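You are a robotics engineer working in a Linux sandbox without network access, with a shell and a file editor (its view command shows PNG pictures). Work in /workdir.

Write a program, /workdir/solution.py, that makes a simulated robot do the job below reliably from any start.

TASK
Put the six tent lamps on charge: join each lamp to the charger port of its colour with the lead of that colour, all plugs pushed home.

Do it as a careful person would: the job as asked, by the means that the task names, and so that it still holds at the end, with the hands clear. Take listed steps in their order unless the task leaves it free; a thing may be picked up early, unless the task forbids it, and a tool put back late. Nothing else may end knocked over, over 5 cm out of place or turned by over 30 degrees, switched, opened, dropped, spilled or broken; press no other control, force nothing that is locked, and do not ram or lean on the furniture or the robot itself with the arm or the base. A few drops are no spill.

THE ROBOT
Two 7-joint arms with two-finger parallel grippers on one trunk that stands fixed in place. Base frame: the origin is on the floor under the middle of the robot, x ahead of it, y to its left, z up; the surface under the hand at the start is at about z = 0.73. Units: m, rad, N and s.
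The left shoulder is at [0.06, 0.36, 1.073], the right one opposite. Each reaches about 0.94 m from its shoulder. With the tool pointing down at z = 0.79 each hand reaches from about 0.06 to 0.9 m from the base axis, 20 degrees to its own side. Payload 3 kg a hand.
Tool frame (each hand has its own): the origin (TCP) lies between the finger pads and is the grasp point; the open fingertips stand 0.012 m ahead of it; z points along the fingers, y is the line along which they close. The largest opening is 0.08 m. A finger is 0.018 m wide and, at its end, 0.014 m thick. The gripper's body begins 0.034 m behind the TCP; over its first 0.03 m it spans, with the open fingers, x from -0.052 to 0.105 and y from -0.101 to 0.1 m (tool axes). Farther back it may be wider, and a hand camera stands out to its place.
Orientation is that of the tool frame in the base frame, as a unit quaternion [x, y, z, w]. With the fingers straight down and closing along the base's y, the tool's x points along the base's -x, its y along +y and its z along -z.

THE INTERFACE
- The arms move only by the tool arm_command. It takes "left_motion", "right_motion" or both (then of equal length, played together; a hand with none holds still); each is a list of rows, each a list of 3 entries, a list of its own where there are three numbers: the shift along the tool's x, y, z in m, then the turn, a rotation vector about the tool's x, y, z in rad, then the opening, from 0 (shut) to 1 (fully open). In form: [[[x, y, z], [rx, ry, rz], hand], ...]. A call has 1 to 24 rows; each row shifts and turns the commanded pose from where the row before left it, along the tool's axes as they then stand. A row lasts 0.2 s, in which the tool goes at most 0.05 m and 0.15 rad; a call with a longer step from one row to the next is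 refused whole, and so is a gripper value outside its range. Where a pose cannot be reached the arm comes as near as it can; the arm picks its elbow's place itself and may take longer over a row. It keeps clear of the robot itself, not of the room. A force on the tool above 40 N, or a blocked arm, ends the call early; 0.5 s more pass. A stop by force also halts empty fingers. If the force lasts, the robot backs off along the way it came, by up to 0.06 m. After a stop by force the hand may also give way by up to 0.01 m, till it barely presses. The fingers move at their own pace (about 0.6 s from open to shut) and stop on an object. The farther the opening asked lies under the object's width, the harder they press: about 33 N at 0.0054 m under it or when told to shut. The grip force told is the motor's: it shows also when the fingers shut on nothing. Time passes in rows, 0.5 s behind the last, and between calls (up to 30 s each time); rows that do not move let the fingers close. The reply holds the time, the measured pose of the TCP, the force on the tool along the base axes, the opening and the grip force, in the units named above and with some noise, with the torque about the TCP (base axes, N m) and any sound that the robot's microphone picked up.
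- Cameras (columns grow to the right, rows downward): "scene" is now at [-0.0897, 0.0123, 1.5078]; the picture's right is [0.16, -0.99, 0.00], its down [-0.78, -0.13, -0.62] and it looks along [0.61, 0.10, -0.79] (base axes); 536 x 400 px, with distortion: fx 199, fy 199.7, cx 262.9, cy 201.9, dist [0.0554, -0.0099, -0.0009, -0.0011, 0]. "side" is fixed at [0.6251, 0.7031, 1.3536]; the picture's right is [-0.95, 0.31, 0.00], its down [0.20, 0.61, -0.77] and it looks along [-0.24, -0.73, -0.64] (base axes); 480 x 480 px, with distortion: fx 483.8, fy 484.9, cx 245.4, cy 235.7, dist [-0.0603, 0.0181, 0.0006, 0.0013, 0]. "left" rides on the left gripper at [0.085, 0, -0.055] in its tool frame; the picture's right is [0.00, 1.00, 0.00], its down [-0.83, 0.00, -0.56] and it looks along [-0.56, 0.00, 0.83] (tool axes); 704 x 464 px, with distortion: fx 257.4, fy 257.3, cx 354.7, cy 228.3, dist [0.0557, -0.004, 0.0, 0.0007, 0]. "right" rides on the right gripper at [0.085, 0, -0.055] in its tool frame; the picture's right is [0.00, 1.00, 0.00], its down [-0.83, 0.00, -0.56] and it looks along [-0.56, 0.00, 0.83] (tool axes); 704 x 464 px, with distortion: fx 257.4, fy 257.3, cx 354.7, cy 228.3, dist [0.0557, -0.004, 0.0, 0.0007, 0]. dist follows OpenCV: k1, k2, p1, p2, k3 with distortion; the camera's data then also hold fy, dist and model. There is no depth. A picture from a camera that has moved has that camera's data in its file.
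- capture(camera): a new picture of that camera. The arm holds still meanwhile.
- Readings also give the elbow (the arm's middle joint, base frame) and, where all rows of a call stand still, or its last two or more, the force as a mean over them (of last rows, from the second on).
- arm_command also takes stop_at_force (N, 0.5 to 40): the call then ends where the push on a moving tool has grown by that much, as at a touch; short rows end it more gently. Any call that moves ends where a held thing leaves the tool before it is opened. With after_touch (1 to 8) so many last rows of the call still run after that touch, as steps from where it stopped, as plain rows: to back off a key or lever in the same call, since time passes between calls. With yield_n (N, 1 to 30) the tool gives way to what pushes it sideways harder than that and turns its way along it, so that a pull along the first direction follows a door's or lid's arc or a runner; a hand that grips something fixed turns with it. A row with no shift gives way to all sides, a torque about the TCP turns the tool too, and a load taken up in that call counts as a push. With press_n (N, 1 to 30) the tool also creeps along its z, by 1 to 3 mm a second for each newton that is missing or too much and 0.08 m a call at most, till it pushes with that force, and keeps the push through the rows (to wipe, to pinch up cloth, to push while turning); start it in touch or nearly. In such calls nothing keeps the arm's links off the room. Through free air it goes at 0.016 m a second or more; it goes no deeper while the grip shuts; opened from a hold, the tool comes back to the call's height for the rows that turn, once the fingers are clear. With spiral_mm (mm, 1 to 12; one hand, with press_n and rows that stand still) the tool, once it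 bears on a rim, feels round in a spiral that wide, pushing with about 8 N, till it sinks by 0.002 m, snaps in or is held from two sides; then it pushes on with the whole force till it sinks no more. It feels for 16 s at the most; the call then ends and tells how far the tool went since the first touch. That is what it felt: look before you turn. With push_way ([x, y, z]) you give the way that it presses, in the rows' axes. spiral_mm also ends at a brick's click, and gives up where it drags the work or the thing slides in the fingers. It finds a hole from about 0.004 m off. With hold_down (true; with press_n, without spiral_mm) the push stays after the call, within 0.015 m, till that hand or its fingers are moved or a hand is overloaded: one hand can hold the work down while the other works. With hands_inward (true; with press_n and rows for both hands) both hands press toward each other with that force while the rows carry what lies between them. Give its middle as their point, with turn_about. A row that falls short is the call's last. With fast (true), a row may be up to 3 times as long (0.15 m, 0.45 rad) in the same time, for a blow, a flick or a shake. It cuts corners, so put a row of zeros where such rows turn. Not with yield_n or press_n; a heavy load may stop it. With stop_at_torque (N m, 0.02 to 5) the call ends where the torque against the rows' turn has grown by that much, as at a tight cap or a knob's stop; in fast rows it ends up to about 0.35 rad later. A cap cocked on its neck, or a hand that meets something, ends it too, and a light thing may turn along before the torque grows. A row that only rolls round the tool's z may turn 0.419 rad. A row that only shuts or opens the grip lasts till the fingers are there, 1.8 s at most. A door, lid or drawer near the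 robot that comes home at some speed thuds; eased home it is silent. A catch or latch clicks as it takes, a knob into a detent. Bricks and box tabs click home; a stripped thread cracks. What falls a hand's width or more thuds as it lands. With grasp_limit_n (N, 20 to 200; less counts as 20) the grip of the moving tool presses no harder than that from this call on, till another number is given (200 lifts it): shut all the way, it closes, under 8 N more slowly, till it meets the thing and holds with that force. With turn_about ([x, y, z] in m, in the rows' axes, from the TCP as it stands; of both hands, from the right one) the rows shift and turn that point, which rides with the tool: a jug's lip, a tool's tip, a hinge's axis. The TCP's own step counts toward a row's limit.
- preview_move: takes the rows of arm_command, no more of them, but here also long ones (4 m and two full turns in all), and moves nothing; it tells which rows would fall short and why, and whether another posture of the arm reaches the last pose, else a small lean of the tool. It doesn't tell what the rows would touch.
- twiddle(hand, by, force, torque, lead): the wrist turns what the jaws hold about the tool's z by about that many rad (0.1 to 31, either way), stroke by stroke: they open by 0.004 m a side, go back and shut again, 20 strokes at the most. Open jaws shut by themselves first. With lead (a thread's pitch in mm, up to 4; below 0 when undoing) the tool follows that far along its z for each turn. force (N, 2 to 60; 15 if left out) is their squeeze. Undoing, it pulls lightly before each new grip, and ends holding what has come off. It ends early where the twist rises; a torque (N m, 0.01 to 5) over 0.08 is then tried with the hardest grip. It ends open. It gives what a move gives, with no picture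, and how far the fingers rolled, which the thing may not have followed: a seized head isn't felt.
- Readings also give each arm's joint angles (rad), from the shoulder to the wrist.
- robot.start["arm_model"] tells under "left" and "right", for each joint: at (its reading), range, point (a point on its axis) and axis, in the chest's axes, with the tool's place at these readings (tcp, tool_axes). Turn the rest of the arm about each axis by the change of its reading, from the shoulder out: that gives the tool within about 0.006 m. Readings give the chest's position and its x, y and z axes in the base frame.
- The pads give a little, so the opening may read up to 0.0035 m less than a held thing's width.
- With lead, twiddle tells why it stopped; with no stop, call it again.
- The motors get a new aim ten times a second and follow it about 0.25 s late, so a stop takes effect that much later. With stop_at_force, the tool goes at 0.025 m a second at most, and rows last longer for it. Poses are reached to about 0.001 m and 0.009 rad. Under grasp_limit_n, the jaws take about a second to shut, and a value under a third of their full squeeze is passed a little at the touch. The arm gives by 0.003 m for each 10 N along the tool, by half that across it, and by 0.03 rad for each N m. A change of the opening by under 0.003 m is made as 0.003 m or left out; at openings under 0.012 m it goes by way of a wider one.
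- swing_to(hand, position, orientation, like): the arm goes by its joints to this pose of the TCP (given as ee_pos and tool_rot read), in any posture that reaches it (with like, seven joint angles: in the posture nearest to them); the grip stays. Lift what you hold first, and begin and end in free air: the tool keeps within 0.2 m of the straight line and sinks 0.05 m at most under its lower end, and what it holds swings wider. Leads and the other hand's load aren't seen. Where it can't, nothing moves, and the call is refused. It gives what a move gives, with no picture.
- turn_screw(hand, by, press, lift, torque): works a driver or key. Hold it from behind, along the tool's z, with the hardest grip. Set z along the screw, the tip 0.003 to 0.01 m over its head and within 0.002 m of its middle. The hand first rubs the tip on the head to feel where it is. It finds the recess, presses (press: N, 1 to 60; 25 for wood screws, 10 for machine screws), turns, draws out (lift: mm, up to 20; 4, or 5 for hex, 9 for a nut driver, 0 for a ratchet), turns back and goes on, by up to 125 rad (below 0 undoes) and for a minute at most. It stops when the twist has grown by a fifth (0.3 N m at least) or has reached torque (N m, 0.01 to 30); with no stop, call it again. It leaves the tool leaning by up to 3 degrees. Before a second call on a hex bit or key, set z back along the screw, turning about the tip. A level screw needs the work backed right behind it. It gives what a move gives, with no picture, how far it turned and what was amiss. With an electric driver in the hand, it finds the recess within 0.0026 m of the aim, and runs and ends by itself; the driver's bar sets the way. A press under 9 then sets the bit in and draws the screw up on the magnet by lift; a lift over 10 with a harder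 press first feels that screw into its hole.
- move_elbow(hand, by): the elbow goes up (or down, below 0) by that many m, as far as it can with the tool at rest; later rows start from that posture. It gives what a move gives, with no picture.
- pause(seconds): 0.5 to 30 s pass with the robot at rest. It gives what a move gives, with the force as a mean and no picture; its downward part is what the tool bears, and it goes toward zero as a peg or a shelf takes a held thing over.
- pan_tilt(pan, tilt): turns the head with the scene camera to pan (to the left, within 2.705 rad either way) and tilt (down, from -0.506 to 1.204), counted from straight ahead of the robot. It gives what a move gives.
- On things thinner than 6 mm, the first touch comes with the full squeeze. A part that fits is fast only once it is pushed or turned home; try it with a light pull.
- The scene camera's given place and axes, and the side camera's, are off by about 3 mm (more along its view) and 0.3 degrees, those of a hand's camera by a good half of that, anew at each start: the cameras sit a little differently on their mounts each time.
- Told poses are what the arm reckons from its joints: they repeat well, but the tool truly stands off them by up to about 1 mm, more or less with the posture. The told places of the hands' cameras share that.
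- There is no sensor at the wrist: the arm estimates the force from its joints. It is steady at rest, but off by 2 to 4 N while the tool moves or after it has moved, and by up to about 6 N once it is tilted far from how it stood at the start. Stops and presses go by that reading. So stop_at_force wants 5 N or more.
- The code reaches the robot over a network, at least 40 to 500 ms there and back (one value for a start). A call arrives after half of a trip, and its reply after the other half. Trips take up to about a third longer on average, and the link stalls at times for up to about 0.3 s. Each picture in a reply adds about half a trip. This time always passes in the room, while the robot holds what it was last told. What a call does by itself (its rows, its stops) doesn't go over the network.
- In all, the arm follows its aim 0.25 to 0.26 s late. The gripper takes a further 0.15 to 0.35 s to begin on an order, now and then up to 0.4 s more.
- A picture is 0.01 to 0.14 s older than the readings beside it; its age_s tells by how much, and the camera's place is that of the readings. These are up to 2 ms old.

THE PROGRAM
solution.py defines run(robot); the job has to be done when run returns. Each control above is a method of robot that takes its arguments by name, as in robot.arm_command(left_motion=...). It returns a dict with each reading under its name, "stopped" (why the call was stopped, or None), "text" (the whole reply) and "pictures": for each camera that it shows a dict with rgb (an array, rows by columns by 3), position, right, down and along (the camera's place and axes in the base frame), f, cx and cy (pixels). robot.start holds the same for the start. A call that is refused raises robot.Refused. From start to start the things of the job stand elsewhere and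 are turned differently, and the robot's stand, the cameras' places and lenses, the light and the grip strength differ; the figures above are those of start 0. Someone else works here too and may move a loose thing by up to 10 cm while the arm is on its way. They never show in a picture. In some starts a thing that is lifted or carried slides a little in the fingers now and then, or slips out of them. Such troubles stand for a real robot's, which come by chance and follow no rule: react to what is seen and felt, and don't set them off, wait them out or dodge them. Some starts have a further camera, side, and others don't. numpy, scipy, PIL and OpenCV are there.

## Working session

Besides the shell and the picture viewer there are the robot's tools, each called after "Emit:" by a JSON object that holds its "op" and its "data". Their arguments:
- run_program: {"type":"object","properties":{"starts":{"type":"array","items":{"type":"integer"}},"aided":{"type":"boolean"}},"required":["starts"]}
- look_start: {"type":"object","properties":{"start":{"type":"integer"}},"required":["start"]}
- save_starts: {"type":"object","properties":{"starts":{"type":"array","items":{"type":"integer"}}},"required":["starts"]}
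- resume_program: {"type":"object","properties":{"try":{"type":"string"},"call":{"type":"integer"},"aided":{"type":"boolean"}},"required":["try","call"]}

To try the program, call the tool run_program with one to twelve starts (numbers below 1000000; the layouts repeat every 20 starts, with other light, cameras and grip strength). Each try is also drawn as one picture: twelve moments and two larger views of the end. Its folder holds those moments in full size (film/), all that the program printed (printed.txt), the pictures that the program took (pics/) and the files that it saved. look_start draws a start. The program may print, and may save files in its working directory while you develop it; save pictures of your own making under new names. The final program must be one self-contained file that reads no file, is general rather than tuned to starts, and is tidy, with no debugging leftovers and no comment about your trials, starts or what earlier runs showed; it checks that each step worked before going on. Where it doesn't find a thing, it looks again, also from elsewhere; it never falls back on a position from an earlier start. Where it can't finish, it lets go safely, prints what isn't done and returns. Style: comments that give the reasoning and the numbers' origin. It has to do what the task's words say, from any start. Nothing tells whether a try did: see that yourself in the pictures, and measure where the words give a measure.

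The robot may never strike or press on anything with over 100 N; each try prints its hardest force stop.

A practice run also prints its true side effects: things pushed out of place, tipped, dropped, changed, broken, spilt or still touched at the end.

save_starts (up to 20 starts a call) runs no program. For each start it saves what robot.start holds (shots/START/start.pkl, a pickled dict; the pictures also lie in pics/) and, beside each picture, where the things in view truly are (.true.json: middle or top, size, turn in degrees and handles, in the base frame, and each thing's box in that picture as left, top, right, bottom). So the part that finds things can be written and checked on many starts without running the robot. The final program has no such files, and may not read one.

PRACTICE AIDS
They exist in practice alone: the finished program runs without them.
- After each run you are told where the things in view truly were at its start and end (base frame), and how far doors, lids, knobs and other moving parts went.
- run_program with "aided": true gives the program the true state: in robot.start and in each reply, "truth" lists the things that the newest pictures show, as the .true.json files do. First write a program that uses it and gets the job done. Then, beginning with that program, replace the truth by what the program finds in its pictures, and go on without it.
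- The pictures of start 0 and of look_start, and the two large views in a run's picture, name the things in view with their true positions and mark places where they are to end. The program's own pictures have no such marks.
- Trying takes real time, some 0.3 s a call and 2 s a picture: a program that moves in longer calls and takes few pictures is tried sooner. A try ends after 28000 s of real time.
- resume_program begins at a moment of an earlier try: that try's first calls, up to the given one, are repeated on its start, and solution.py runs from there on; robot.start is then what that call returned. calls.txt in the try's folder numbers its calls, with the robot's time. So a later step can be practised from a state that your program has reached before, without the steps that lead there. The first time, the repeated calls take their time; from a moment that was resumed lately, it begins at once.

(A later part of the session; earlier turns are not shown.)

```bash
cd /workdir; cat src/d_table.py src/e_rig.py
```

```text
# ------------------------------------------------------------------------ the charger and lamps

class Block:
    """An upright box on the table, round a point: so far in front, behind and to each side."""

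    def __init__(self, origin, yaw, front, back, half, top):
        self.origin, self.top = np.append(origin[:2], 0), top
        self.rows = turned(UP * yaw).T
        self.low, self.high = np.array([-front, -half, TABLE]), np.array([back, half, top])

    def corners(self, spare=0.0):
        return self.origin + box_corners(*zip(self.low - spare, self.high + spare)) @ self.rows

    def gap(self, points):
        """Distance of points from the box, below zero inside it."""
        local = (points - self.origin) @ self.rows.T
        out = np.maximum(self.low - local, local - self.high)
        return np.linalg.norm(np.maximum(out, 0), axis=-1) + np.minimum(out.max(-1), 0)


def row_yaw(holes):
    """The direction square to the line of ports, away from the robot."""
    ports = np.array([point for (kind, _), point in holes.items() if kind == 'port'])
    return -np.arctan(np.polyfit(ports[:, 1], ports[:, 0], 1)[0])


def row_blocks(holes, filled):
    """The charger, the lamps in their racks, and the plugs that stand in them."""
    ports = np.array([point for (kind, _), point in holes.items() if kind == 'port'])
    blocks = [Block(ports.mean(0), row_yaw(holes), 0.029, 0.075, 0.12, FACE['port'])]
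    for key, point in holes.items():
        if key[0] == 'lamp':
            blocks += [Block(point, 0, 0.029, 0.029, 0.029, FACE['lamp']),
                       Block(point, 0, 0.042, 0.042, 0.046, TABLE + 0.022)]
        if key in filled:
            blocks.append(Block(point, 0, 0.007, 0.007, 0.007, point[2] + 0.04))
    return blocks


def table_outline(views, point):
    """Corners of as much of the table as the views show: the grey surface round this point."""
    plan = Plan(point - [0.45, 0.95, 0], point + [0.45, 0.95, 0], 0.002)
    wood = np.zeros(plan.shape, np.uint8)
    for view in views:
        rgb, seen = view.warp(plan.points(TABLE))
        relative = cv2.GaussianBlur(rgb, (0, 0), 1.0) / table_grey(view)
        high, low = relative.max(-1), relative.min(-1)
        wood |= seen & (high - low < 0.13 * high) & (low > 0.62) & (high < 1.45)
    wood = cv2.morphologyEx(wood, cv2.MORPH_OPEN, np.ones((5, 5), np.uint8))
    wood = cv2.morphologyEx(wood, cv2.MORPH_CLOSE, np.ones((9, 9), np.uint8))
    parts, _ = ndimage.label(cv2.morphologyEx(wood, cv2.MORPH_OPEN, np.ones((21, 21), np.uint8)))
    largest = np.bincount(parts[parts > 0]).argmax()
    inner = ndimage.binary_erosion(parts == largest, iterations=3)
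    return plan.place(cv2.convexHull(np.argwhere(inner).astype(np.int32))[:, 0])


# ----------------------------------------------------------------------------- leads on the table

# A plug, along its axis from the middle of its body: pin, body (13 mm square), strain relief.
PIN_TIP, BODY, RELIEF, PLUG_HALF = 0.023, 0.0138, 0.024, 0.0065
LYING = TABLE + PLUG_HALF
CABLE_LENGTH = 0.43


class TableMap:
    """What lies on the table, from one or more views, drawn at the height of a lying plug's axis."""

    def __init__(self, views, blocks, outline, plan):
        self.plan = plan
        points = plan.points(LYING)
        inside = np.zeros(plan.shape, np.uint8)
        cv2.fillConvexPoly(inside, plan.index(outline)[:, ::-1].round().astype(np.int32), 1)
        best = np.full(plan.shape, np.inf)
        self.layers = {colour: np.zeros(plan.shape, np.float32) for colour in COLOURS}
        self.eye = np.zeros(plan.shape + (3,), np.float32)
        self.rgb = np.zeros(plan.shape + (3,), np.float32)
        for view in views:
            clear = view.clear.copy()
            for block in blocks:
                view.hide(block.corners(0.002), clear)
            rgb, seen = view.warp(points, clear)
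            sight = points - view.position
            cost = np.linalg.norm(sight, axis=-1) ** 2 / -sight[..., 2]
            seen &= (inside > 0) & (cost < 0.8)
            if not seen.any():
                continue
            grey = table_grey(view)
            # Shading and vignetting change slowly. The upper quartile over 0.1 m follows them,
            # and neither the leads nor their shadows.
            bright = (rgb / grey).min(-1)
            skip = round(0.005 / plan.cell)
            coarse = np.where(seen, bright, np.median(bright[seen]))[::skip, ::skip]
            light = cv2.resize(ndimage.percentile_filter(coarse, 72, size=21), plan.shape[::-1]).clip(0.5)
            use = seen & (cost < best)
            for colour, layer in paint_layers(rgb, grey, light).items():
                self.layers[colour][use] = layer[use]
            best[use], self.eye[use], self.rgb[use] = cost[use], view.position, rgb[use]
        self.seen = np.isfinite(best)
        self.inland = ndimage.distance_transform_edt(inside) * plan.cell

    def leads(self, without=None):
        return np.minimum(sum(layer for colour, layer in self.layers.items() if colour != without), 1)

    def lumps(self):
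        """The plugs without their cables: what a 9 mm disc fits into."""
        size = round(0.009 / self.plan.cell) | 1
        return cv2.morphologyEx(self.leads(), cv2.MORPH_OPEN, cv2.getStructuringElement(cv2.MORPH_ELLIPSE, (size, size)))

    def share(self, layer, point, yaw, along, across):
        """How much of two mirrored strips beside a point is covered in this layer."""
        u, v = np.meshgrid(np.linspace(*along, 15), np.outer((1, -1), np.linspace(*across, 12)))
        return self.plan.sample(layer, point + u[..., None] * heading(yaw) + v[..., None] * heading(yaw + np.pi / 2)).mean()

    def breaks(self, colour):
        """How often other leads pass over this one: each cuts its picture in two."""
        def solid(name):                          # without colour fringes, and without the white pins
            mask = cv2.GaussianBlur(self.layers[name], (0, 0), 1.0) > 0.35
            parts, _ = ndimage.label(mask, np.ones((3, 3)))
            return mask & (np.bincount(parts.ravel())[parts] > (110 if name == 'white' else 50))

        own = solid(colour)
        others = np.any([solid(name) for name in COLOURS if name != colour], axis=0)
        joined = ndimage.binary_dilation(own, iterations=4) & ~ndimage.binary_dilation(others) | own
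        parts, _ = ndimage.label(np.pad(joined | ~self.seen, 1, constant_values=True), np.ones((3, 3)))
        return max(len(np.unique(parts[1:-1, 1:-1][own & ndimage.binary_dilation(others, iterations=4)])) - 1, 0)

    def cable_points(self, colour):
        """Points along the middle of this lead's cable, each with the cable's direction."""
        layer, cell = self.layers[colour], self.plan.cell
        thin = (cv2.GaussianBlur(layer, (0, 0), 0.0015 / cell) > 0.45) & (cv2.GaussianBlur(layer, (0, 0), 0.0055 / cell) < 0.45)
        cells = self.plan.place(np.argwhere(thin & (self.inland > 0.02)))
        found = []
        for place in cells:
            if all(np.linalg.norm(place - point[:2]) > 0.005 for point, _ in found):
                near = cells[np.linalg.norm(cells - place, axis=1) < 0.009]
                if len(near) * cell ** 2 > 0.000035:      # 12 mm of cable at the least
                    spread, ways = np.linalg.eigh(np.cov(near.T))
                    if spread[1] > 4 * spread[0]:
                        found.append((np.append(near.mean(0), TABLE), np.arctan2(ways[1, 1], ways[0, 1])))
        return found

    def plug_misfit(self, colour, spot, eye):
        """Seen minus expected outline of a plug at spot = (x, y, direction of its pin)."""
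        u, v = np.mgrid[-0.029:0.0281:0.001, -0.012:0.0121:0.001]
        along, across = heading(spot[2])[:2], heading(spot[2] + np.pi / 2)[:2]
        # Seen at a slant, the body's sides add to its outline, evenly about its middle.
        slant = (spot[:2] - eye[:2]) / (eye[2] - LYING)
        sideways, endways = abs(slant @ across), abs(slant @ along)
        round_gain = np.hypot(1, sideways)
        half = 0.0035 * (1 + sideways) + 0.003 * round_gain

        def bar(low, high, width):
            return np.prod([ramp(d, -0.0012, 0.0012) for d in (u - low, high - u, width - abs(v))], axis=0)

        shape = np.maximum.reduce([bar(-BODY - 0.005 * endways, BODY + 0.004 * endways, half),
                                   bar(-RELIEF, 0, (0.0045 + 0.13 * (u + BODY)) * round_gain),
                                   bar(-0.04, 0, 0.002 * round_gain)])
        pin = bar(BODY - 0.002, PIN_TIP, 0.0023 * round_gain) * (1 - shape)
        points = spot[:2] + u[..., None] * along + v[..., None] * across
        own = self.plan.sample(self.layers[colour], points)
        white = own if colour == 'white' else self.plan.sample(self.layers['white'], points)
        other = sum(self.plan.sample(self.layers[c], points) for c in PAINT if c != colour) + white * (colour != 'white')
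        misfit = (own - shape - (pin if colour == 'white' else 0)) * (1 - 0.6 * shape * np.minimum(other, 1))
        return np.append(misfit, 0.7 * pin * (1 - white)) / np.sqrt((shape ** 2).sum())

    def plugs(self, colour, count):
        """The best fits of a lying plug of this colour, at most count of them."""
        cell = self.plan.cell
        thick = cv2.GaussianBlur(self.layers[colour], (0, 0), 0.0055 / cell)
        size = 2 * int(0.005 / cell) + 1
        peaks = np.argwhere((thick > 0.5) & (thick == cv2.dilate(thick, np.ones((size, size), np.uint8))))
        fits = []
        for index in sorted(peaks, key=lambda i: -thick[tuple(i)])[:8]:
            eye, start = self.eye[tuple(index)], self.plan.place(index)
            if not self.seen[tuple(index)]:
                continue
            yaw = min(np.arange(24) * np.pi / 12,
                      key=lambda a: (self.plug_misfit(colour, np.append(start, a), eye) ** 2).sum())
            for guess in (yaw, yaw + np.pi):
                scale = np.array([0.001, 0.001, 0.07])
                origin = np.append(start, guess) - 10 * scale
                fit = optimize.least_squares(lambda x: self.plug_misfit(colour, origin + x * scale, eye),
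                                             np.full(3, 10.0), diff_step=0.03, xtol=2e-3, ftol=1e-3, max_nfev=20)
                x, y, angle = origin + fit.x * scale
                fits.append(Record(colour=colour, point=np.array([x, y, LYING]), yaw=wrapped(angle),
                                   quality=1 - 2 * fit.cost))
        found = []
        for plug in sorted(fits, key=lambda p: -p.quality):
            if plug.quality > 0.55 and all(np.linalg.norm(plug.point - p.point) > 0.0115 for p in found):
                found.append(plug)
        return found[:count]


# ---------------------------------------------------------------------------------- the robot

SIDE = {'left': 1, 'right': -1}
OTHER = {'left': 'right', 'right': 'left'}
FULL_OPENING = 0.08
REACH = 0.70            # shoulder to wrist; upper arm and forearm add up to 0.72 m

# The hand as spheres (x, y, z, radius) in the tool frame: the edges of the palm, the box on its
# back, the camera and the wrist.
HAND_BODY = np.array(
    [(x * s, y, z, 0.0) for y in np.linspace(-0.1, 0.1, 21) for s in (1, -1)
     for x, z in ((0.018, -0.034), (0.03, -0.055), (0.032, -0.08), (0.032, -0.1))]
    + [(-0.052, y, z, 0.0) for y in (-0.017, 0.017) for z in (-0.046, -0.07, -0.1)]
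    + [(*CAMERA, 0.024), (0, 0, -0.13, 0.048), (0, 0, -0.17, 0.05), (0, 0, -0.22, 0.06)])


def hand_gap(pose, blocks, opening=0.02):
    """The least distance between the hand at this pose and the blocks."""
    fingers = [(0, s * (opening / 2 + 0.007), z, 0.011) for s in (1, -1) for z in (0.004, -0.015)]
    body = np.r_[HAND_BODY, fingers]
    points = pose[:3] + body[:, :3] @ axes(pose).T
    return min((block.gap(points) - body[:, 3]).min() for block in blocks)


def camera_pose(place, yaw, pitch):
    """The pose that puts the hand's camera at this place."""
    pose = pose_at(place, yaw, pitch)
    return shifted(pose, -axes(pose) @ CAMERA)


def parked(hand):
    """High and to the side, out of the other hand's way."""
    return pose_at([0.4, 0.55 * SIDE[hand], 1.1], 0, 20 * DEG)


class Setback(Exception):
    """A step did not work; the job goes on from a new look at the table."""


class Rig:
    """Absolute poses on top of the robot's relative rows."""

    def __init__(self, robot):
        self.robot, self.reading = robot, robot.start
        self.aim = {hand: np.zeros(6) for hand in SIDE}
        self.aim = {hand: self.pose(hand) for hand in SIDE}
        self.opening = {hand: FULL_OPENING for hand in SIDE}
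        self.mount = {hand: np.zeros(6) for hand in SIDE}
        self.shoulder = {hand: np.add(robot.start['chest position'], robot.start['arm_model'][hand]['point'][1])
                         for hand in SIDE}
        self.posture = {hand: robot.start[hand + '_joint angles'] for hand in SIDE}
        self.sounds = []

    def note(self, reply):
        self.reading = reply
        self.sounds += [line for line in reply['text'].splitlines() if line.startswith('heard')]

    def heard(self, sound, since):
        return any(sound in line for line in self.sounds[since:])

    def pose(self, hand):
        """The measured pose, with the yaw on the same turn as the aim's."""
        yaw, roll, pitch = (Rotation.from_quat(self.reading[hand + '_tool_rot'])
                            * Rotation.from_matrix(DOWN)).as_euler('ZXY')
        return pose_at(self.reading[hand + '_ee_pos'], self.aim[hand][3] + wrapped(yaw - self.aim[hand][3]), pitch, roll)

    def width(self, hand):
        return self.reading[hand + '_grip_width']

    def load(self, hand):
        """The upward force on the tool."""
        return self.reading[hand + '_ft_force'][2]

    def stretch(self, hand, pose):
        """From shoulder to wrist, which is 0.207 m behind the TCP and 0.088 m to the side."""
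        fingers = axes(pose)[:, 2]
        span = pose[:3] - 0.207 * fingers - self.shoulder[hand]
        return np.hypot(span @ fingers, np.linalg.norm(np.cross(span, fingers)) - 0.088)

    def drawn_in(self, hand, pose):
        """A pose in free air, moved toward the shoulder as far as is needed to reach it."""
        inward = (self.shoulder[hand] - pose[:3]) * [1, 1, 0]
        for _ in range(60):
            if self.stretch(hand, pose) < REACH - 0.02:
                break
            pose = shifted(pose, 0.005 * inward / np.linalg.norm(inward))
        return pose

    def row(self, hand, first, last):
        frame = axes(first)
        return [((last - first)[:3] @ frame).tolist(),
                Rotation.from_matrix(frame.T @ axes(last)).as_rotvec().tolist(),
                float(self.opening[hand] / FULL_OPENING)]

    def steps(self, hand, way, step=0.045):
        poses = [self.aim[hand]]
        for pose in way:
            poses += blend(poses[-1], pose, step)
        return poses

    def play(self, tracks, **options):
        """Run lists of poses, one row apart. False if something stopped a hand on its way."""
        length = max(map(len, tracks.values()))
        tracks = {hand: poses + poses[-1:] * (length - len(poses)) for hand, poses in tracks.items()}
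        for at in range(0, length - 1, 24):
            parts = {hand: poses[at:at + 25] for hand, poses in tracks.items()}
            self.note(self.robot.arm_command(
                **{hand + '_motion': [self.row(hand, a, b) for a, b in zip(poses, poses[1:])]
                   for hand, poses in parts.items()}, **options))
            self.aim.update({hand: poses[-1] for hand, poses in parts.items()})
            # Rows count from the commanded pose, which the robot resets where it is held up.
            short = [hand for hand in parts if self.reading['stopped'] or f'{hand} hand out of reach' in self.reading['text']]
            self.aim.update({hand: self.pose(hand) for hand in short})
            if short:
                return False
        return True

    def move(self, hand, *way, step=0.045, **options):
        return self.play({hand: self.steps(hand, way, step)}, **options)

    def move_both(self, ways):
        return self.play({hand: self.steps(hand, way) for hand, way in ways.items()})

    def glide(self, hand, pose):
        """Move with a smooth start and stop. A hanging lead swings with a period of 1.4 s; a
        raised-cosine speed over three periods leaves about 1 % of the way as swing."""
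        first = self.aim[hand]
        time = np.linspace(0, 1, 1 + max(20, 2 * len(blend(first, pose))))
        return self.play({hand: [first + share * (pose - first) for share in time - np.sin(2 * np.pi * time) / (2 * np.pi)]})

    def grip(self, hand, opening):
        self.opening[hand] = opening
        self.play({hand: [self.aim[hand]] * 2})
        return self.width(hand)

    def swing_out_elbow(self, hand):
        """With the elbow upright, tilting the fingers forward bends the wrist back to its stop.
        With the elbow off to one side, the wrist rolls over instead and keeps 0.4 rad in hand."""
        line = self.aim[hand][:3] - self.shoulder[hand]
        aside = np.cross(line, self.reading[hand + '_elbow'] - self.shoulder[hand])[2] / np.hypot(*line[:2])
        if abs(aside) < 0.18:
            self.note(self.robot.move_elbow(hand=hand, by=-0.09))

    def settle(self, hand, pose):
        """Go to a pose high in free air, in the upright posture that the arm had at the start."""
        try:
            self.note(self.robot.swing_to(hand=hand, position=pose[:3].tolist(), like=self.posture[hand],
                                          orientation=Rotation.from_matrix(axes(pose)).as_quat().tolist()))
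        except self.robot.Refused:
            return self.move(hand, pose)
        self.aim[hand] = pose
        if self.reading['stopped']:
            self.aim[hand] = self.pose(hand)
        return not self.reading['stopped']

    def look(self, hand):
        pose = self.pose(hand)
        view = View(self.robot.capture(camera=hand)['pictures'][hand], hand, pose[:3], axes(pose), self.width(hand))
        view.remount(self.mount[hand])
        return view
```

```bash
cd /workdir; cat src/f_grasps.py; sed -n 1,250p src/g_job.py
```

```text
# ------------------------------------------------------------------------------ ways to take hold

# A lying plug is taken with the fingers leaning 45 degrees over its cable. Leaning 45 degrees the
# other way then stands it upright, so no regrasp is needed. More lean would put the palm on the
# table. Less lean needs less room behind the plug, but lowers the camera at the hole.
LEANS = (45 * DEG, 35 * DEG)
PLUG_OPENING, CABLE_OPENING = 0.02, 0.026
PLUG_WIDTH = (0.0105, 0.0145)       # as the jaws read it; a cable caught with it adds 3 mm
CABLE_WIDTH = (0.0008, 0.0055)
CLEARANCE = 0.006


def wrist_yaw(hand, yaw):
    """The turn of this yaw that the wrist can do: 200 degrees inward, 160 outward."""
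    return SIDE[hand] * (wrapped(SIDE[hand] * yaw + 20 * DEG) - 20 * DEG)


def plug_grasp(hand, point, yaw, lean):
    """The pads sit 4 mm behind the body's middle, their lowest edge 1 mm over the table."""
    return pose_at([*(point - 0.004 * heading(yaw))[:2], TABLE + 0.016], wrist_yaw(hand, yaw + np.pi), lean)


def cable_grasp(hand, point, yaw, pitch):
    """The fingertips' lowest edge, 12 mm ahead of the TCP, comes down on the table beside the cable."""
    pose = pose_at(point - 0.0005 * UP, wrist_yaw(hand, yaw), pitch)
    return shifted(pose, -axes(pose) @ [-0.009 * np.sign(pitch), 0, 0.012])


def backed_off(pose, distance):
    """Back along the fingers, and a little higher."""
    return shifted(pose, distance * (0.3 * UP - 0.8 * axes(pose)[:, 2]))


def hold_of(plug, pose):
    """How a lying plug sits in a hand that has closed on it: the jaws centre it between them."""
    return Record(tip=(plug.point + PIN_TIP * heading(plug.yaw) - pose[:3]) @ axes(pose) * [1, 0, 1], lean=pose[4])


USUAL_HOLD = hold_of(Record(point=LYING * UP, yaw=0.0), plug_grasp('left', LYING * UP, 0.0, LEANS[0]))


def upright(hold, place):
    """The pose that holds a plug upright with its tip at this place."""
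    pose = pose_at(place, 0, hold.lean - 90 * DEG)
    return shifted(pose, -axes(pose) @ hold.tip)


def room(pose, blocks):
    """The hand's least distance from the blocks at a grasp and on its way there."""
    return min(hand_gap(backed_off(pose, distance), blocks) for distance in (0, 0.03, 0.06))


# ------------------------------------------------------------------------------------ the job

HOLES = [(kind, colour) for colour in COLOURS for kind in FACE]
PIN = PIN_TIP - BODY
AT_LATCH = 0.005                           # how far a pin goes in before the latch resists
HANG = np.array([0.05, 0.0, -0.455])       # the lower plug's tip, from a level hand that holds the upper one
# Where the pin tries for its hole. The hole catches it from 2 mm off. The jaws centre the plug
# along y, so the doubt is mostly along x.
PECKS = 0.003 * np.array([(0, 0, 0), (1, 0, 0), (-1, 0, 0), (2, 0, 0), (-2, 0, 0), (0, 1, 0), (0, -1, 0),
                          (1, 1, 0), (1, -1, 0), (-1, -1, 0), (-1, 1, 0), (3, 0, 0)])
ROUNDS = 36                                # three for each plug


def mate(key):
    """The hole for the other end of the same lead."""
    return 'lamp' if key[0] == 'port' else 'port', key[1]


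class Job:
    def __init__(self, robot):
        self.rig = Rig(robot)
        self.holes, self.filled, self.doubtful = {}, set(), set()
        self.failures, self.spots = [], {colour: [] for colour in COLOURS}
        self.holding = None

    # ---- looking

    def look_from(self, middle, apart, height, yaw, pitch):
        """A picture from each hand, the cameras so far to either side of a point."""
        rig = self.rig
        rig.move_both({hand: [rig.drawn_in(hand, camera_pose([middle[0], middle[1] + side * apart, height], side * yaw, pitch))]
                       for hand, side in SIDE.items()})
        return [rig.look(hand) for hand in SIDE]

    def look_down(self, shift=(-0.06, 0.0), apart=0.2):
        """Both hands look straight down from 0.34 m, one on each half of the table."""
        return self.look_from(self.middle[:2] + shift, apart, TABLE + 0.34, 0, 32 * DEG)

    def find_row(self):
        """Find the twelve holes and the table, and calibrate the hand cameras on the holes."""
        rig, views, sightings = self.rig, [], []

        def survey(*where):
            for view in self.look_from(*where):
                views.append(view)
                sightings.extend((view, key, pixel) for key, pixel in find_holes(view).items())
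            if sightings:
                self.holes, rig.mount = adjust(sightings)
            return [point for (kind, _), point in self.holes.items() if kind == 'port']

        rig.opening = {hand: PLUG_OPENING for hand in SIDE}
        for middle in ((0.6, 0.0), (0.45, 0.1), (0.72, -0.1), (0.72, 0.15), (0.45, -0.15)):
            ports = survey(middle, 0.2, TABLE + 0.4, 0, 12 * DEG)
            if len(ports) >= 4:
                break
        else:
            raise Setback('the charger was not found')
        middle = np.mean(ports, axis=0)[:2]
        survey(middle - [0.01, 0], 0.2, TABLE + 0.32, 70 * DEG, 20 * DEG)
        for shift in ((-0.04, 0), (-0.08, 0.06), (-0.01, -0.06), (-0.08, -0.06), (-0.01, 0.06)):
            ports = survey(middle + shift, 0.18, TABLE + 0.31, 0, 14 * DEG)
            if all(sum(seen == key for _, seen, _ in sightings) >= 2 for key in HOLES):
                break
        self.middle = np.mean(ports, axis=0)
        views += self.look_down()
        self.outline = table_outline(views, self.middle)
        return views[-2:]

    def blocks(self):
        return row_blocks(self.holes, self.filled)

    def table_map(self, views):
        """From beyond the table's edge to the row, and a lead's length past the outer lamps."""
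        return TableMap(views, self.blocks(), self.outline, Plan(self.middle - [0.34, 0.62, 0], self.middle + [0.04, 0.62, 0]))

    def review_holes(self, views):
        """A hole that shows open has no plug in it, and one that shows elsewhere has been moved."""
        for view in views:
            for key, pixel in find_holes(view).items():
                point = view.on_plane(pixel, FACE[key[0]])
                off = np.linalg.norm(point - self.holes.get(key, point + UP))
                if key in self.filled and off < 0.003:
                    self.filled.remove(key)
                elif key not in self.filled and 0.006 < off < 0.12:
                    self.holes[key] = point

    # ---- choosing

    def strain(self, hand, pose):
        """A cost for poses near the end of the arm's reach or of the wrist's turn."""
        stretch = self.rig.stretch(hand, pose)
        if stretch > REACH:
            return np.inf
        return ramp(stretch, 0.55, REACH) + 1.5 * ramp(SIDE[hand] * pose[3], 100 * DEG, 140 * DEG)

    def history(self, hand, point):
        """A cost for trying again what has failed at this place."""
        return sum((3 if hand == who else 1.5) for who, where in self.failures if np.linalg.norm((where - point)[:2]) < 0.015)

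    def hole_strain(self, hand, key):
        return self.strain(hand, upright(USUAL_HOLD, self.holes[key] - PIN * UP))

    def plug_options(self, table, plugs, key):
        leads, lumps, blocks = table.leads(), table.lumps(), self.blocks()
        for plug in plugs:
            # A cable is in the way only under the fingertips, a plug under their slanting sides too.
            clutter = (5 * table.share(leads, plug.point, plug.yaw, (-0.01, 0.006), (0.0115, 0.025))
                       + 8 * table.share(lumps, plug.point, plug.yaw, (-0.02, 0.013), (0.0115, 0.026))
                       + 10 * table.share(table.leads(without=plug.colour), plug.point, plug.yaw, (-RELIEF, BODY - 0.002), (0, 0.006)))
            partner = next((other.point for other in plugs if other is not plug), plug.point)
            for hand, lean in itertools.product(SIDE, LEANS):
                grasp = plug_grasp(hand, plug.point, plug.yaw, lean)
                gap = room(grasp, blocks)
                if gap > CLEARANCE:
                    cost = (self.strain(hand, grasp) + self.hole_strain(hand, key) + self.history(hand, plug.point)
                            + clutter + 2 * (1 - plug.quality) + LEANS[0] - lean + 0.5 * ramp(-gap, -0.025, 0))
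                    yield Record(cost=cost, step=self.connect, hand=hand, key=key, at=plug.point, plug=plug, lean=lean, partner=partner)

    def cable_options(self, table, plugs, key):
        leads, blocks, rated = table.leads(), self.blocks(), []
        for point, yaw in table.cable_points(key[1]):
            # The shorter end is at least as long as the way to the nearest plug.
            shorter = min((np.linalg.norm(point - plug.point) - RELIEF for plug in plugs), default=0.02)
            for askew in (0, 25 * DEG, -25 * DEG) if shorter > 0.01 else ():
                beside = table.share(leads, point, yaw + askew, (-0.007, 0.007), (0.008, 0.028))
                for hand, turn, pitch in itertools.product(SIDE, (0, np.pi), (-12 * DEG, -21 * DEG)):
                    grasp = cable_grasp(hand, point, yaw + askew + turn, pitch)
                    cost = (1.5 + self.strain(hand, grasp) + self.history(hand, point) + 8 * beside + 0.5 * abs(askew)
                            + 0.2 * abs(grasp[3]) + 0.5 * abs(pitch) + 0.5 * ramp(-shorter, -0.2, 0))
                    rated.append(Record(cost=cost, step=self.move_lead, hand=hand, key=key, at=point, grasp=grasp,
                                        length=CABLE_LENGTH - shorter))
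        rated = sorted((option for option in rated if np.isfinite(option.cost)), key=lambda option: option.cost)
        gaps = ((hand_gap(option.grasp, blocks, CABLE_OPENING), option) for option in rated)
        for gap, option in itertools.islice((pair for pair in gaps if pair[0] > CLEARANCE), 30):
            option.cost += ramp(-gap, -0.02, 0)
            yield option

    def first_end_options(self, table, colour):
        """Ways to begin a lead. One that lies under others would drag them along, so it waits."""
        key, plugs, buried = ('port', colour), table.plugs(colour, 2), min(table.breaks(colour), 3)
        options = list(self.plug_options(table, plugs, key))
        if min((option.cost for option in options), default=np.inf) > 2.5:
            options += self.cable_options(table, plugs, key)
        laying = {hand: self.free_spot(table, colour, hand).cost for hand in {option.hand for option in options}}
        for option in options:
            option.cost += 2 * buried + laying[option.hand]
            option.buried = buried
        return options

    def second_end_options(self, table, key):
        """Ways to finish a lead. Another one that lies across it would be carried onto the lamps."""
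        plugs, buried = table.plugs(key[1], 1), min(table.breaks(key[1]), 1)
        options = list(self.plug_options(table, plugs, key))
        for option in options:
            option.cost += 6 * buried
        if key[0] == 'lamp':
            port = self.holes[mate(key)]
            options += [Record(cost=3 + 1.5 * len(self.spots[key[1]]) + self.hole_strain(hand, mate(key)) + self.history(hand, port),
                               step=self.lay_again, hand=hand, key=mate(key), at=port, buried=buried,
                               partner=plugs[0].point if plugs else port) for hand in SIDE]
        return options

    def next_step(self, table):
        """The cheapest step. A lead with one end plugged in is finished first, as it lies on top."""
        wanted = [key for key in HOLES if key not in self.filled and key in self.holes and mate(key) in self.holes]
        options = [option for key in wanted if mate(key) in self.filled for option in self.second_end_options(table, key)]
        if min((option.cost for option in options), default=np.inf) > 11:
            options = [option for key in wanted if key[0] == 'port' and mate(key) not in self.filled
                       for option in self.first_end_options(table, key[1])]
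        return min((option for option in options if option.cost < 16), key=lambda option: option.cost, default=None)

    def free_spot(self, table, colour, hand):
        """A place for this hand to lay a plug, from which either hand can take it to its lamp.

        It lies well to one side of the port: from straight in front, the cable would loop over the
        hand and hang across its own hole. The cable draws the plug about 25 mm toward the port."""
        port, blocks = self.holes['port', colour], self.blocks()
        crowd = cv2.GaussianBlur(table.leads(without=colour), (0, 0), 0.018 / table.plan.cell)
        spots = []
        for ahead, aside, side in itertools.product((0.19, 0.21, 0.23), (0.13, 0.155, 0.18), (1, -1)):
            point, yaw = np.array([port[0] - ahead, port[1] + side * aside, LYING]), np.arctan2(side * aside, -ahead)
            taker = min(self.strain(other, plug_grasp(other, point, yaw, LEANS[0])) + self.hole_strain(other, ('lamp', colour))
                        for other in SIDE)
            gap = room(plug_grasp(hand, point, yaw, LEANS[1]), blocks)
            inland = table.plan.sample(table.inland, point[None])[0]
            busy = table.plan.sample(crowd, point[None] - 0.025 * heading(yaw))[0]
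            used = sum(np.linalg.norm(point - earlier) < 0.04 for earlier in self.spots[colour])
            cost = (min(taker, 5) + min(self.strain(hand, pose_at(point - HANG + 0.03 * UP)), 3) + 10 * busy + 0.7 * used
                    + ramp(-gap, -0.045, 0) + 2 * ramp(-inland, -0.08, -0.02) + 3 * abs(aside - 0.16))
            spots.append(Record(cost=cost, point=point, yaw=yaw, side=side))
        return min(spots, key=lambda spot: spot.cost)

    # ---- taking hold and carrying

    def must(self, done, what):
        if not done:
            raise Setback(what)

    def approach(self, hand, pose, opening):
        """Come down to a pose from above the standing cables, while the other hand makes room."""
        rig, other = self.rig, OTHER[hand]
        rig.opening[hand] = opening
        above = rig.drawn_in(hand, shifted(pose, (TABLE + 0.24 - pose[2]) * UP))
        self.must(rig.move_both({other: [parked(other)], hand: [above, pose]}), 'the hand could not get there')

    def feel_down(self, hand, grasp, distance=0.013):
        """Go the last of the way to a grasp slowly, and stop at a touch."""
        rig = self.rig
        self.must(rig.move(hand, backed_off(grasp, distance)), 'the hand could not get down')
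        rig.move(hand, grasp, step=0.004, stop_at_force=8)
        self.must(np.linalg.norm((rig.pose(hand) - grasp)[:3]) < 0.005, 'something is under the fingers')

    def close(self, hand, widths):
        """Close, and check by the width what the jaws have."""
        self.must(widths[0] < self.rig.grip(hand, 0) < widths[1], 'the jaws closed on the wrong width')
        self.holding = widths

    def carry(self, hand, *way, smooth=False, step=0.045):
        rig = self.rig
        way = [rig.drawn_in(hand, pose) for pose in way]
        done = rig.glide(hand, *way) if smooth else rig.move(hand, *way, step=step)
        self.must(rig.width(hand) > self.holding[0], 'the lead slipped out')
        self.must(done, 'the hand was held up')

    def close_up(self, hand, point):
        return TableMap([self.rig.look(hand)], self.blocks(), self.outline, Plan(point - 0.06, point + 0.06, 0.0005))

    def same_plug(self, hand, plug):
        """The plug as the hand sees it now, or None if it is not about where it was."""
        return next((other for other in self.close_up(hand, plug.point).plugs(plug.colour, 2)
                     if np.linalg.norm(other.point - plug.point) < 0.012 and abs(wrapped(other.yaw - plug.yaw)) < 25 * DEG), None)

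    def pick_plug(self, hand, plug, lean):
        """Take a lying plug. It is looked at from close by, and once more between the fingers,
        because the hand can shift it by its cable on the way down."""
        rig = self.rig

        def grasp():
            pose = plug_grasp(hand, plug.point, plug.yaw, lean)
            pose[3] = rig.aim[hand][3] + wrapped(pose[3] - rig.aim[hand][3])
            return pose

        self.approach(hand, backed_off(plug_grasp(hand, plug.point, plug.yaw, lean), 0.065), PLUG_OPENING)
        plug = self.same_plug(hand, plug)
        self.must(plug, 'the plug is not where it was')
        self.feel_down(hand, grasp())
        before, plug = plug, self.same_plug(hand, plug) or plug
        if np.linalg.norm(plug.point - before.point) > 0.0025:
```

```bash
cd /workdir; sed -n 250,500p src/g_job.py; cat dev/debug.py; cat dev/lg.sh dev/build.sh
```

```text
        if np.linalg.norm(plug.point - before.point) > 0.0025:
            rig.move(hand, shifted(rig.aim[hand], 0.004 * UP))
            self.feel_down(hand, grasp(), 0.005)
        self.close(hand, PLUG_WIDTH)
        self.hold = hold_of(plug, rig.pose(hand))

    def lay_and_plug(self, option, table):
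        """Lift the held plug till the whole lead hangs free, lay the other one on a clear spot, and plug in."""
        rig, hand, port = self.rig, option.hand, self.holes[option.key]
        spot = self.free_spot(table, option.key[1], hand)
        self.spots[option.key[1]].append(spot.point)
        touch = pose_at([*spot.point[:2], TABLE] - HANG)
        self.carry(hand, shifted(rig.aim[hand], 0.1 * UP))
        # Straight up from the other plug, so as not to rake the other leads, but not over the table's
        # edge. A lead that lay across this one slides off once it has been lifted by a third of its length.
        self.carry(hand, pose_at([max(option.partner[0] - HANG[0], touch[0] - 0.02), option.partner[1],
                                  touch[2] + (0.15 if option.buried else 0.03)]), smooth=True)
        self.carry(hand, shifted(touch, 0.03 * UP), smooth=True)
        self.carry(hand, shifted(touch, -0.01 * UP), step=0.004)
        self.carry(hand, shifted(touch, (port - spot.point) * [0.5, 0.4, 0] - 0.15 * UP), step=0.02)
        rig.swing_out_elbow(hand)
        self.carry(hand, upright(self.hold, port + [-0.02, 0.05 * spot.side, 0.075]), step=0.03)
        self.plug_in(hand, option.key, [0, 0.1 * spot.side, 0])

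    def lead_round_back(self, hand, key):
        """Take the second plug over the row, so that the slack falls behind it, clear of the open holes."""
        rig, hold = self.rig, self.hold
        anchor, hole, start = self.holes[mate(key)], self.holes[key], rig.aim[hand]
        self.carry(hand, shifted(start, 0.1 * UP), pose_at([anchor[0] - 0.12, (start[1] + anchor[1]) / 2, TABLE + 0.34]))
        rig.swing_out_elbow(hand)
        between = 0.6 * anchor + 0.4 * hole
        self.carry(hand, upright(hold, between + 0.29 * UP), upright(hold, between + [0.11, 0, 0.24]),
                   upright(hold, hole + [0.1, 0, 0.11]), upright(hold, hole + 0.09 * UP), step=0.03)
        self.plug_in(hand, key, [0.1, 0, 0.03])

    def put_down(self, hand, colour, table):
        rig = self.rig
        spot = self.free_spot(table, colour, hand)
        pose = shifted(plug_grasp(hand, spot.point, spot.yaw, self.hold.lean), 0.003 * UP)
        rig.move(hand, shifted(rig.aim[hand], max(0, TABLE + 0.23 - rig.aim[hand][2]) * UP),
                 shifted(pose, 0.2 * UP), shifted(pose, 0.015 * UP))
        rig.move(hand, pose, step=0.004, stop_at_force=8)

    # ---- plugging in

    def sight_hole(self, hand, key, detour):
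        """Hover over the hole and see that it is there and bare. A cable across it would be
        caught under the plug; the detour drags it away."""
        for again in range(3):
            hover = upright(self.hold, self.holes[key] + 0.055 * UP)
            self.carry(hand, *([shifted(hover, 0.03 * UP), shifted(hover, detour)] if again else []), hover, step=0.03)
            view = self.rig.look(hand)
            pixel = find_holes(view).get(key)
            if pixel is not None:
                # From this low the view fixes y to 1 mm, but x only to 10 mm.
                off = view.on_plane(pixel, FACE[key[0]]) - self.holes[key]
                if abs(off[0]) < 0.014 and abs(off[1]) < 0.004:
                    self.holes[key] = self.holes[key] + off * [0, 0.5, 0]
                    return
                self.holes[key] = self.holes[key] + off

    def feel_for_hole(self, hand, key):
        """Get the pin into the hole; gives the height of the hand with the tip level with the face.

        A lamp stands loose in its rack and would rock along with a pin that rubs over it, so the
        pin only dabs. A touch 10 mm beside the hole tells where the face is, however the plug sits."""
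        rig, level = self.rig, upright(self.hold, self.holes[key])
        beside = shifted(level, [-0.01, 0, 0])
        self.carry(hand, shifted(beside, 0.01 * UP), step=0.02)
        rig.move(hand, shifted(beside, -0.012 * UP), step=0.002, stop_at_force=8)
        self.must(rig.reading['stopped'], f'the {key[0]} was not felt')
        level[2] = rig.pose(hand)[2]
        for offset in PECKS:
            # Asked 5 mm down, the pin goes 3 mm into the hole, or stays on the face with 12 N.
            lifted, above = rig.aim[hand].copy(), shifted(level, offset + 0.003 * UP)
            lifted[2] = above[2]
            self.must(rig.move(hand, lifted, lifted, above, above, shifted(above, -0.008 * UP), step=0.004), 'the hand was held up')
            if rig.pose(hand)[2] < level[2] - 0.0017:
                return level[2]
        raise Setback('the pin did not find the hole')

    def push(self, hand, rest):
        """Push down till the latch snaps, with about 30 N at the most; the arm gives 3 mm for 7 N."""
        rig, since = self.rig, len(self.rig.sounds)
        for _ in range(7):
            snapped = rig.heard('snap', since)
            if rig.load(hand) - rest > (12 if snapped else 24) or not rig.move(hand, shifted(rig.aim[hand], -0.003 * UP), step=0.003):
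                break
        rig.move(hand, rig.pose(hand))
        return rig.heard('snap', since)

    def grip_standing(self, hand, key, depth):
        """Close on a plug that stands so deep in its hole; gives the force reading before that."""
        rig = self.rig
        self.hold = USUAL_HOLD
        self.must(rig.move(hand, upright(self.hold, self.holes[key] - depth * UP), step=0.01), 'the hand was held up')
        rest = rig.load(hand)
        self.close(hand, PLUG_WIDTH)
        return rest

    def let_go(self, hand):
        self.holding = None
        self.rig.grip(hand, 0.022)

    def plug_in(self, hand, key, detour):
        """Stand the held plug in its hole and push it home: it has to snap and to sink by its pin's length."""
        rig = self.rig
        self.sight_hole(hand, key, detour)
        rest = rig.load(hand)
        face = self.feel_for_hole(hand, key)
        home = self.push(hand, rest) and rig.pose(hand)[2] < face - PIN + 0.0025
        for _ in range(2):
            if not home:
                # The plug is askew, or the fingertips have met the face. Let go, it stands straight
                # in the hole and can be taken anew; lifted, it would take a lamp along.
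                self.let_go(hand)
                home = self.push(hand, self.grip_standing(hand, key, AT_LATCH))
        if not home and key[0] == 'port':
            self.carry(hand, shifted(rig.aim[hand], 0.03 * UP), step=0.005)
            raise Setback('the plug did not snap home')
        self.filled.add(key)
        if not home:
            self.doubtful.add(key)
        self.let_go(hand)
        rig.move(hand, shifted(rig.aim[hand], [-0.05, 0, 0.02]))

    def reach_standing(self, hand, key):
        """Bring the open hand in front of a plug that stands in its hole."""
        rig, grasp = self.rig, upright(USUAL_HOLD, self.holes[key] - PIN * UP)
        self.approach(hand, pose_at(grasp[:3] + [-0.12, 0, 0.2]), 0.022)
        rig.swing_out_elbow(hand)
        self.must(rig.move(hand, shifted(grasp, [-0.05, 0, 0.03]), shifted(grasp, [-0.02, 0, 0.008])), 'the hand could not get there')

    # ---- steps

    def connect(self, option, table):
        self.pick_plug(option.hand, option.plug, option.lean)
        if mate(option.key) in self.filled:
            self.lead_round_back(option.hand, option.key)
        else:
            self.lay_and_plug(option, table)

    def lay_again(self, option, table):
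        """The free plug can't be taken: pull the other one out of its port and lay the lead anew."""
        rig, hand = self.rig, option.hand
        self.reach_standing(hand, option.key)
        self.grip_standing(hand, option.key, PIN)
        self.filled.remove(option.key)
        since = len(rig.sounds)
        self.carry(hand, shifted(rig.aim[hand], 0.02 * UP), step=0.005)
        del rig.sounds[since:]
        self.lay_and_plug(option, table)

    def move_lead(self, option, table):
        """No plug can be taken where it lies: lift the lead by its cable and lay it out in the open."""
        rig, hand, colour, length = self.rig, option.hand, option.key[1], option.length
        spot = self.free_spot(table, colour, hand).point
        self.approach(hand, shifted(option.grasp, 0.07 * UP), CABLE_OPENING)
        shift = min((point - option.at for point, _ in self.close_up(hand, option.at).cable_points(colour)),
                    key=np.linalg.norm, default=UP)
        self.must(np.linalg.norm(shift) < 0.008, 'the cable is not where it was')
        self.feel_down(hand, shifted(option.grasp, shift))
        self.close(hand, CABLE_WIDTH)
        touch = pose_at([*spot[:2], TABLE + length + 0.05], option.grasp[3])
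        self.carry(hand, shifted(rig.aim[hand], 0.12 * UP))
        self.carry(hand, shifted(touch, 0.04 * UP), smooth=True)
        self.carry(hand, shifted(touch, -0.02 * UP), step=0.006)
        self.carry(hand, shifted(touch, [0, 0.7 * length * SIDE[hand], -length - 0.02]), step=0.025)

    def press_again(self, option, table):
        """Push on a plug that may have come loose."""
        rig, hand = self.rig, option.hand
        self.doubtful.remove(option.key)
        self.reach_standing(hand, option.key)
        self.filled.remove(option.key)
        self.push(hand, self.grip_standing(hand, option.key, PIN - 0.002))
        self.filled.add(option.key)
        self.let_go(hand)
        rig.move(hand, shifted(rig.aim[hand], [-0.05, 0, 0.02]))

    def withdraw(self, hand, colour, table):
        """End a step, however it went: nothing in the jaws, the arm up and in its first posture."""
        rig = self.rig
        if self.holding == PLUG_WIDTH and rig.width(hand) > PLUG_WIDTH[0]:
            self.put_down(hand, colour, table)
        self.holding = None
        if rig.opening[hand] == 0:
            rig.grip(hand, CABLE_OPENING)
        rig.move(hand, rig.drawn_in(hand, shifted(rig.aim[hand], max(0.0, TABLE + 0.28 - rig.aim[hand][2]) * UP)))
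        rig.opening[hand] = PLUG_OPENING
        rig.settle(hand, pose_at([self.middle[0] - 0.12, self.middle[1] + 0.22 * SIDE[hand], TABLE + 0.3], 0, 15 * DEG))

    def choose(self, views):
        """The next step and the map it was chosen on. If none is good, look from elsewhere too."""
        for shift, apart in (((-0.15, 0), 0.1), ((-0.1, 0), 0.36), (None, None)):
            self.review_holes(views[-2:])
            table = self.table_map(views)
            option = self.next_step(table)
            if shift is None or len(self.filled) == len(HOLES) or option and option.cost < 9:
                break
            views = views + self.look_down(shift, apart)
        if option is None and self.doubtful & self.filled:
            key = min(self.doubtful & self.filled)
            option = Record(step=self.press_again, key=key, at=self.holes[key], hand=min(SIDE, key=lambda hand: self.hole_strain(hand, key)))
        return option, table

    def work(self):
        views = self.find_row()
        for _ in range(ROUNDS):
            option, table = self.choose(views)
            if option is None:
                return
            since = len(self.rig.sounds)
            try:
                option.step(option, table)
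            except Setback as setback:
                print(f'{option.key[1]} lead: {setback}')
                self.failures.append((option.hand, option.at))
            self.withdraw(option.hand, option.key[1], table)
            if self.rig.heard('pop', since):      # the sound of a plug that leaves its latch
                self.doubtful |= self.filled
            views = self.look_down()


def run(robot):
    job = Job(robot)
    try:
        job.work()
    except Setback as setback:
        print(setback)
    job.rig.move_both({hand: [parked(hand)] for hand in SIDE})
    for kind, colour in HOLES:
        if (kind, colour) not in job.filled:
            print(f'Not done: no plug in the {colour} {kind}.')
    if len(job.filled) == len(HOLES):
        print('All six lamps are on charge.')


# ==== development logging (not part of the final program)
import builtins, pickle, time as _time
np.set_printoptions(precision=4, suppress=True, linewidth=200)
_T0 = _time.time()
def log(*a):
    with open('log.txt', 'a') as f: builtins.print(*a, file=f)
def deg(p): return f'[{p[0]:.4f} {p[1]:.4f} {p[2]:.4f} | {p[3]/DEG:.0f} {p[4]/DEG:.0f} {p[5]/DEG:.0f}]'
_play = Rig.play
_calls = [0]; _robot = []; _job = []
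SNAPS = False
def _extra(r): return [l[:330] for l in r['text'].split('\n') if not l.startswith(('time', 'left_', 'right_', 'chest', 'head', 'left joints', 'right joints', 'stops'))]
class Spy:
    def __init__(s, r): s._r = r; s.start = r.start; s.Refused = r.Refused; _robot.append(s)
    def __getattr__(s, n):
        def f(**k):
            _calls[0] += 1
            try: r = getattr(s._r, n)(**k)
            except s.Refused as e:
                log('   REFUSED', n, e); raise
            if n in ('swing_to', 'move_elbow'):
                h = k['hand']; log(f"   #{_calls[0]} t={r['time']:.0f} {n} {h} el{np.round(r[h+'_elbow'],2)} q{np.round(r[h+'_joint angles'],1)}", _extra(r) or '')
            return r
        return f
def snap(name):
    if SNAPS and 'side' in _robot[0].start['pictures']:
        _robot[0].capture(camera='side'); log('   snap', name, _calls[0])
def _logged(self, tracks, **o):
    ok = _play(self, tracks, **o); r = self.reading
    for h in tracks:
        log(f"   #{_calls[0]} t={r['time']:.0f}/{_time.time()-_T0:.0f} {h[0]} {deg(self.pose(h))} e{((self.pose(h)-tracks[h][-1])[:3]*1000).round(1)} F{r[h+'_ft_force']} w{self.width(h)} q{np.round(r[h+'_joint angles'],1)}", {k: v for k, v in o.items() if k != 'push_way'} or '', _extra(r) or '')
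    return ok
Rig.play = _logged
_look = Rig.look
def _looked(self, hand):
    v = _look(self, hand); v.number = _calls[0]; log('   look', hand, _calls[0])
    pickle.dump(dict(v.__dict__, rgb=v.rgb.astype(np.uint8), clear=None, mount=self.mount[hand]), open(f'v{_calls[0]:04d}.pkl', 'wb'))
    return v
Rig.look = _looked
_next = Job.next_step
def _nexted(self, table):
    pickle.dump({k: v for k, v in self.__dict__.items() if k != 'rig'} | dict(mount=self.rig.mount, posture=self.rig.posture), open(f's{_calls[0]:04d}.pkl', 'wb'))
    o = _next(self, table)
    if o: log('STEP', o.step.__name__, o.hand, o.key, 'cost', round(float(o.cost), 2), 'at', o.at[:2].round(3), 'buried', getattr(o, 'buried', '-'), 'lean', round(getattr(o, 'lean', 0) / DEG), 'call', _calls[0])
    else: log('STEP none', len(self.filled))
    return o
Job.next_step = _nexted
def _wrap(name, show):
    f = getattr(Job, name)
    def g(self, *a, **k):
        r = f(self, *a, **k); t = show(self, r, *a, **k)
        if t: log(name, t)
        return r
    setattr(Job, name, g)
_wrap('same_plug', lambda j, r, h, p: f'{((r.point - p.point)[:2] * 1000).round(1)} {wrapped(r.yaw - p.yaw) / DEG:.0f} q{r.quality:.2f}' if r else 'NONE')
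_wrap('feel_for_hole', lambda j, r, h, k: f'{k} face {(r - upright(j.hold, j.holes[k])[2]) * 1000:.1f} peck {((j.rig.aim[h] - upright(j.hold, j.holes[k]))[:2] * 1000).round()} sank {(r - j.rig.pose(h)[2]) * 1000:.1f}' + (j.__dict__.update(_face=r) or ''))
_wrap('push', lambda j, r, h, rest: f'{r} depth {(getattr(j, "_face", 0) - j.rig.pose(h)[2]) * 1000:.1f}')
_wrap('grip_standing', lambda j, r, h, k, d: f'{k}')
_wrap('press_again', lambda j, r, o, t: f'{o.key}')
_wrap('find_row', lambda j, r: f'{j.middle} {len(j.holes)} mounts {[(m * 1000).round(1) for m in j.rig.mount.values()]}')
_sight = Job.sight_hole
def _sighted(self, hand, key, detour):
    before, n = self.holes[key].copy(), _calls[0]; _sight(self, hand, key, detour)
    log('sight_hole', key, ((self.holes[key] - before) * 1000).round(1), 'calls', _calls[0] - n)
Job.sight_hole = _sighted
_review = Job.review_holes
def _reviewed(self, views):
    h, f = dict(self.holes), set(self.filled); _review(self, views)
    for k in h:
        if np.any(h[k] != self.holes[k]): log('REVIEW moved', k, ((self.holes[k] - h[k]) * 1000).round(1))
    if f != self.filled: log('REVIEW open', f - self.filled)
Job.review_holes = _reviewed
MAX_SETBACKS = 99
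class _Abort(Exception): pass
_withdraw = Job.withdraw
def _withdrawn(self, *a):
    _withdraw(self, *a)
    if len(self.failures) >= MAX_SETBACKS or any('thud' in s for s in self.rig.sounds) and MAX_SETBACKS < 99:
        self.look_down(); raise _Abort
Job.withdraw = _withdrawn
def print(*a): builtins.print(*a); log('PRINT', *a)
_run = run
def run(robot):
    try: _run(Spy(robot))
    except _Abort: print('aborted')
# usage: lg.sh RUN [grep pattern]
for d in /workdir/runs/$1*; do echo "== $(basename $d)"; sed 's/np.float64//g; s/array//g' $d/log.txt | grep -E "${2:-STEP|PRINT|REVIEW|^push|^feel|^same|^sight|^grip|^press|^find|REFUSED|thud|pop}" | cut -c1-${3:-200}; done
cd /workdir; cat src/[a-y]_*.py dev/debug.py > solution.py; for l in "$@"; do echo "$l" >> solution.py; done; python3 -m py_compile solution.py && rm -rf __pycache__
```

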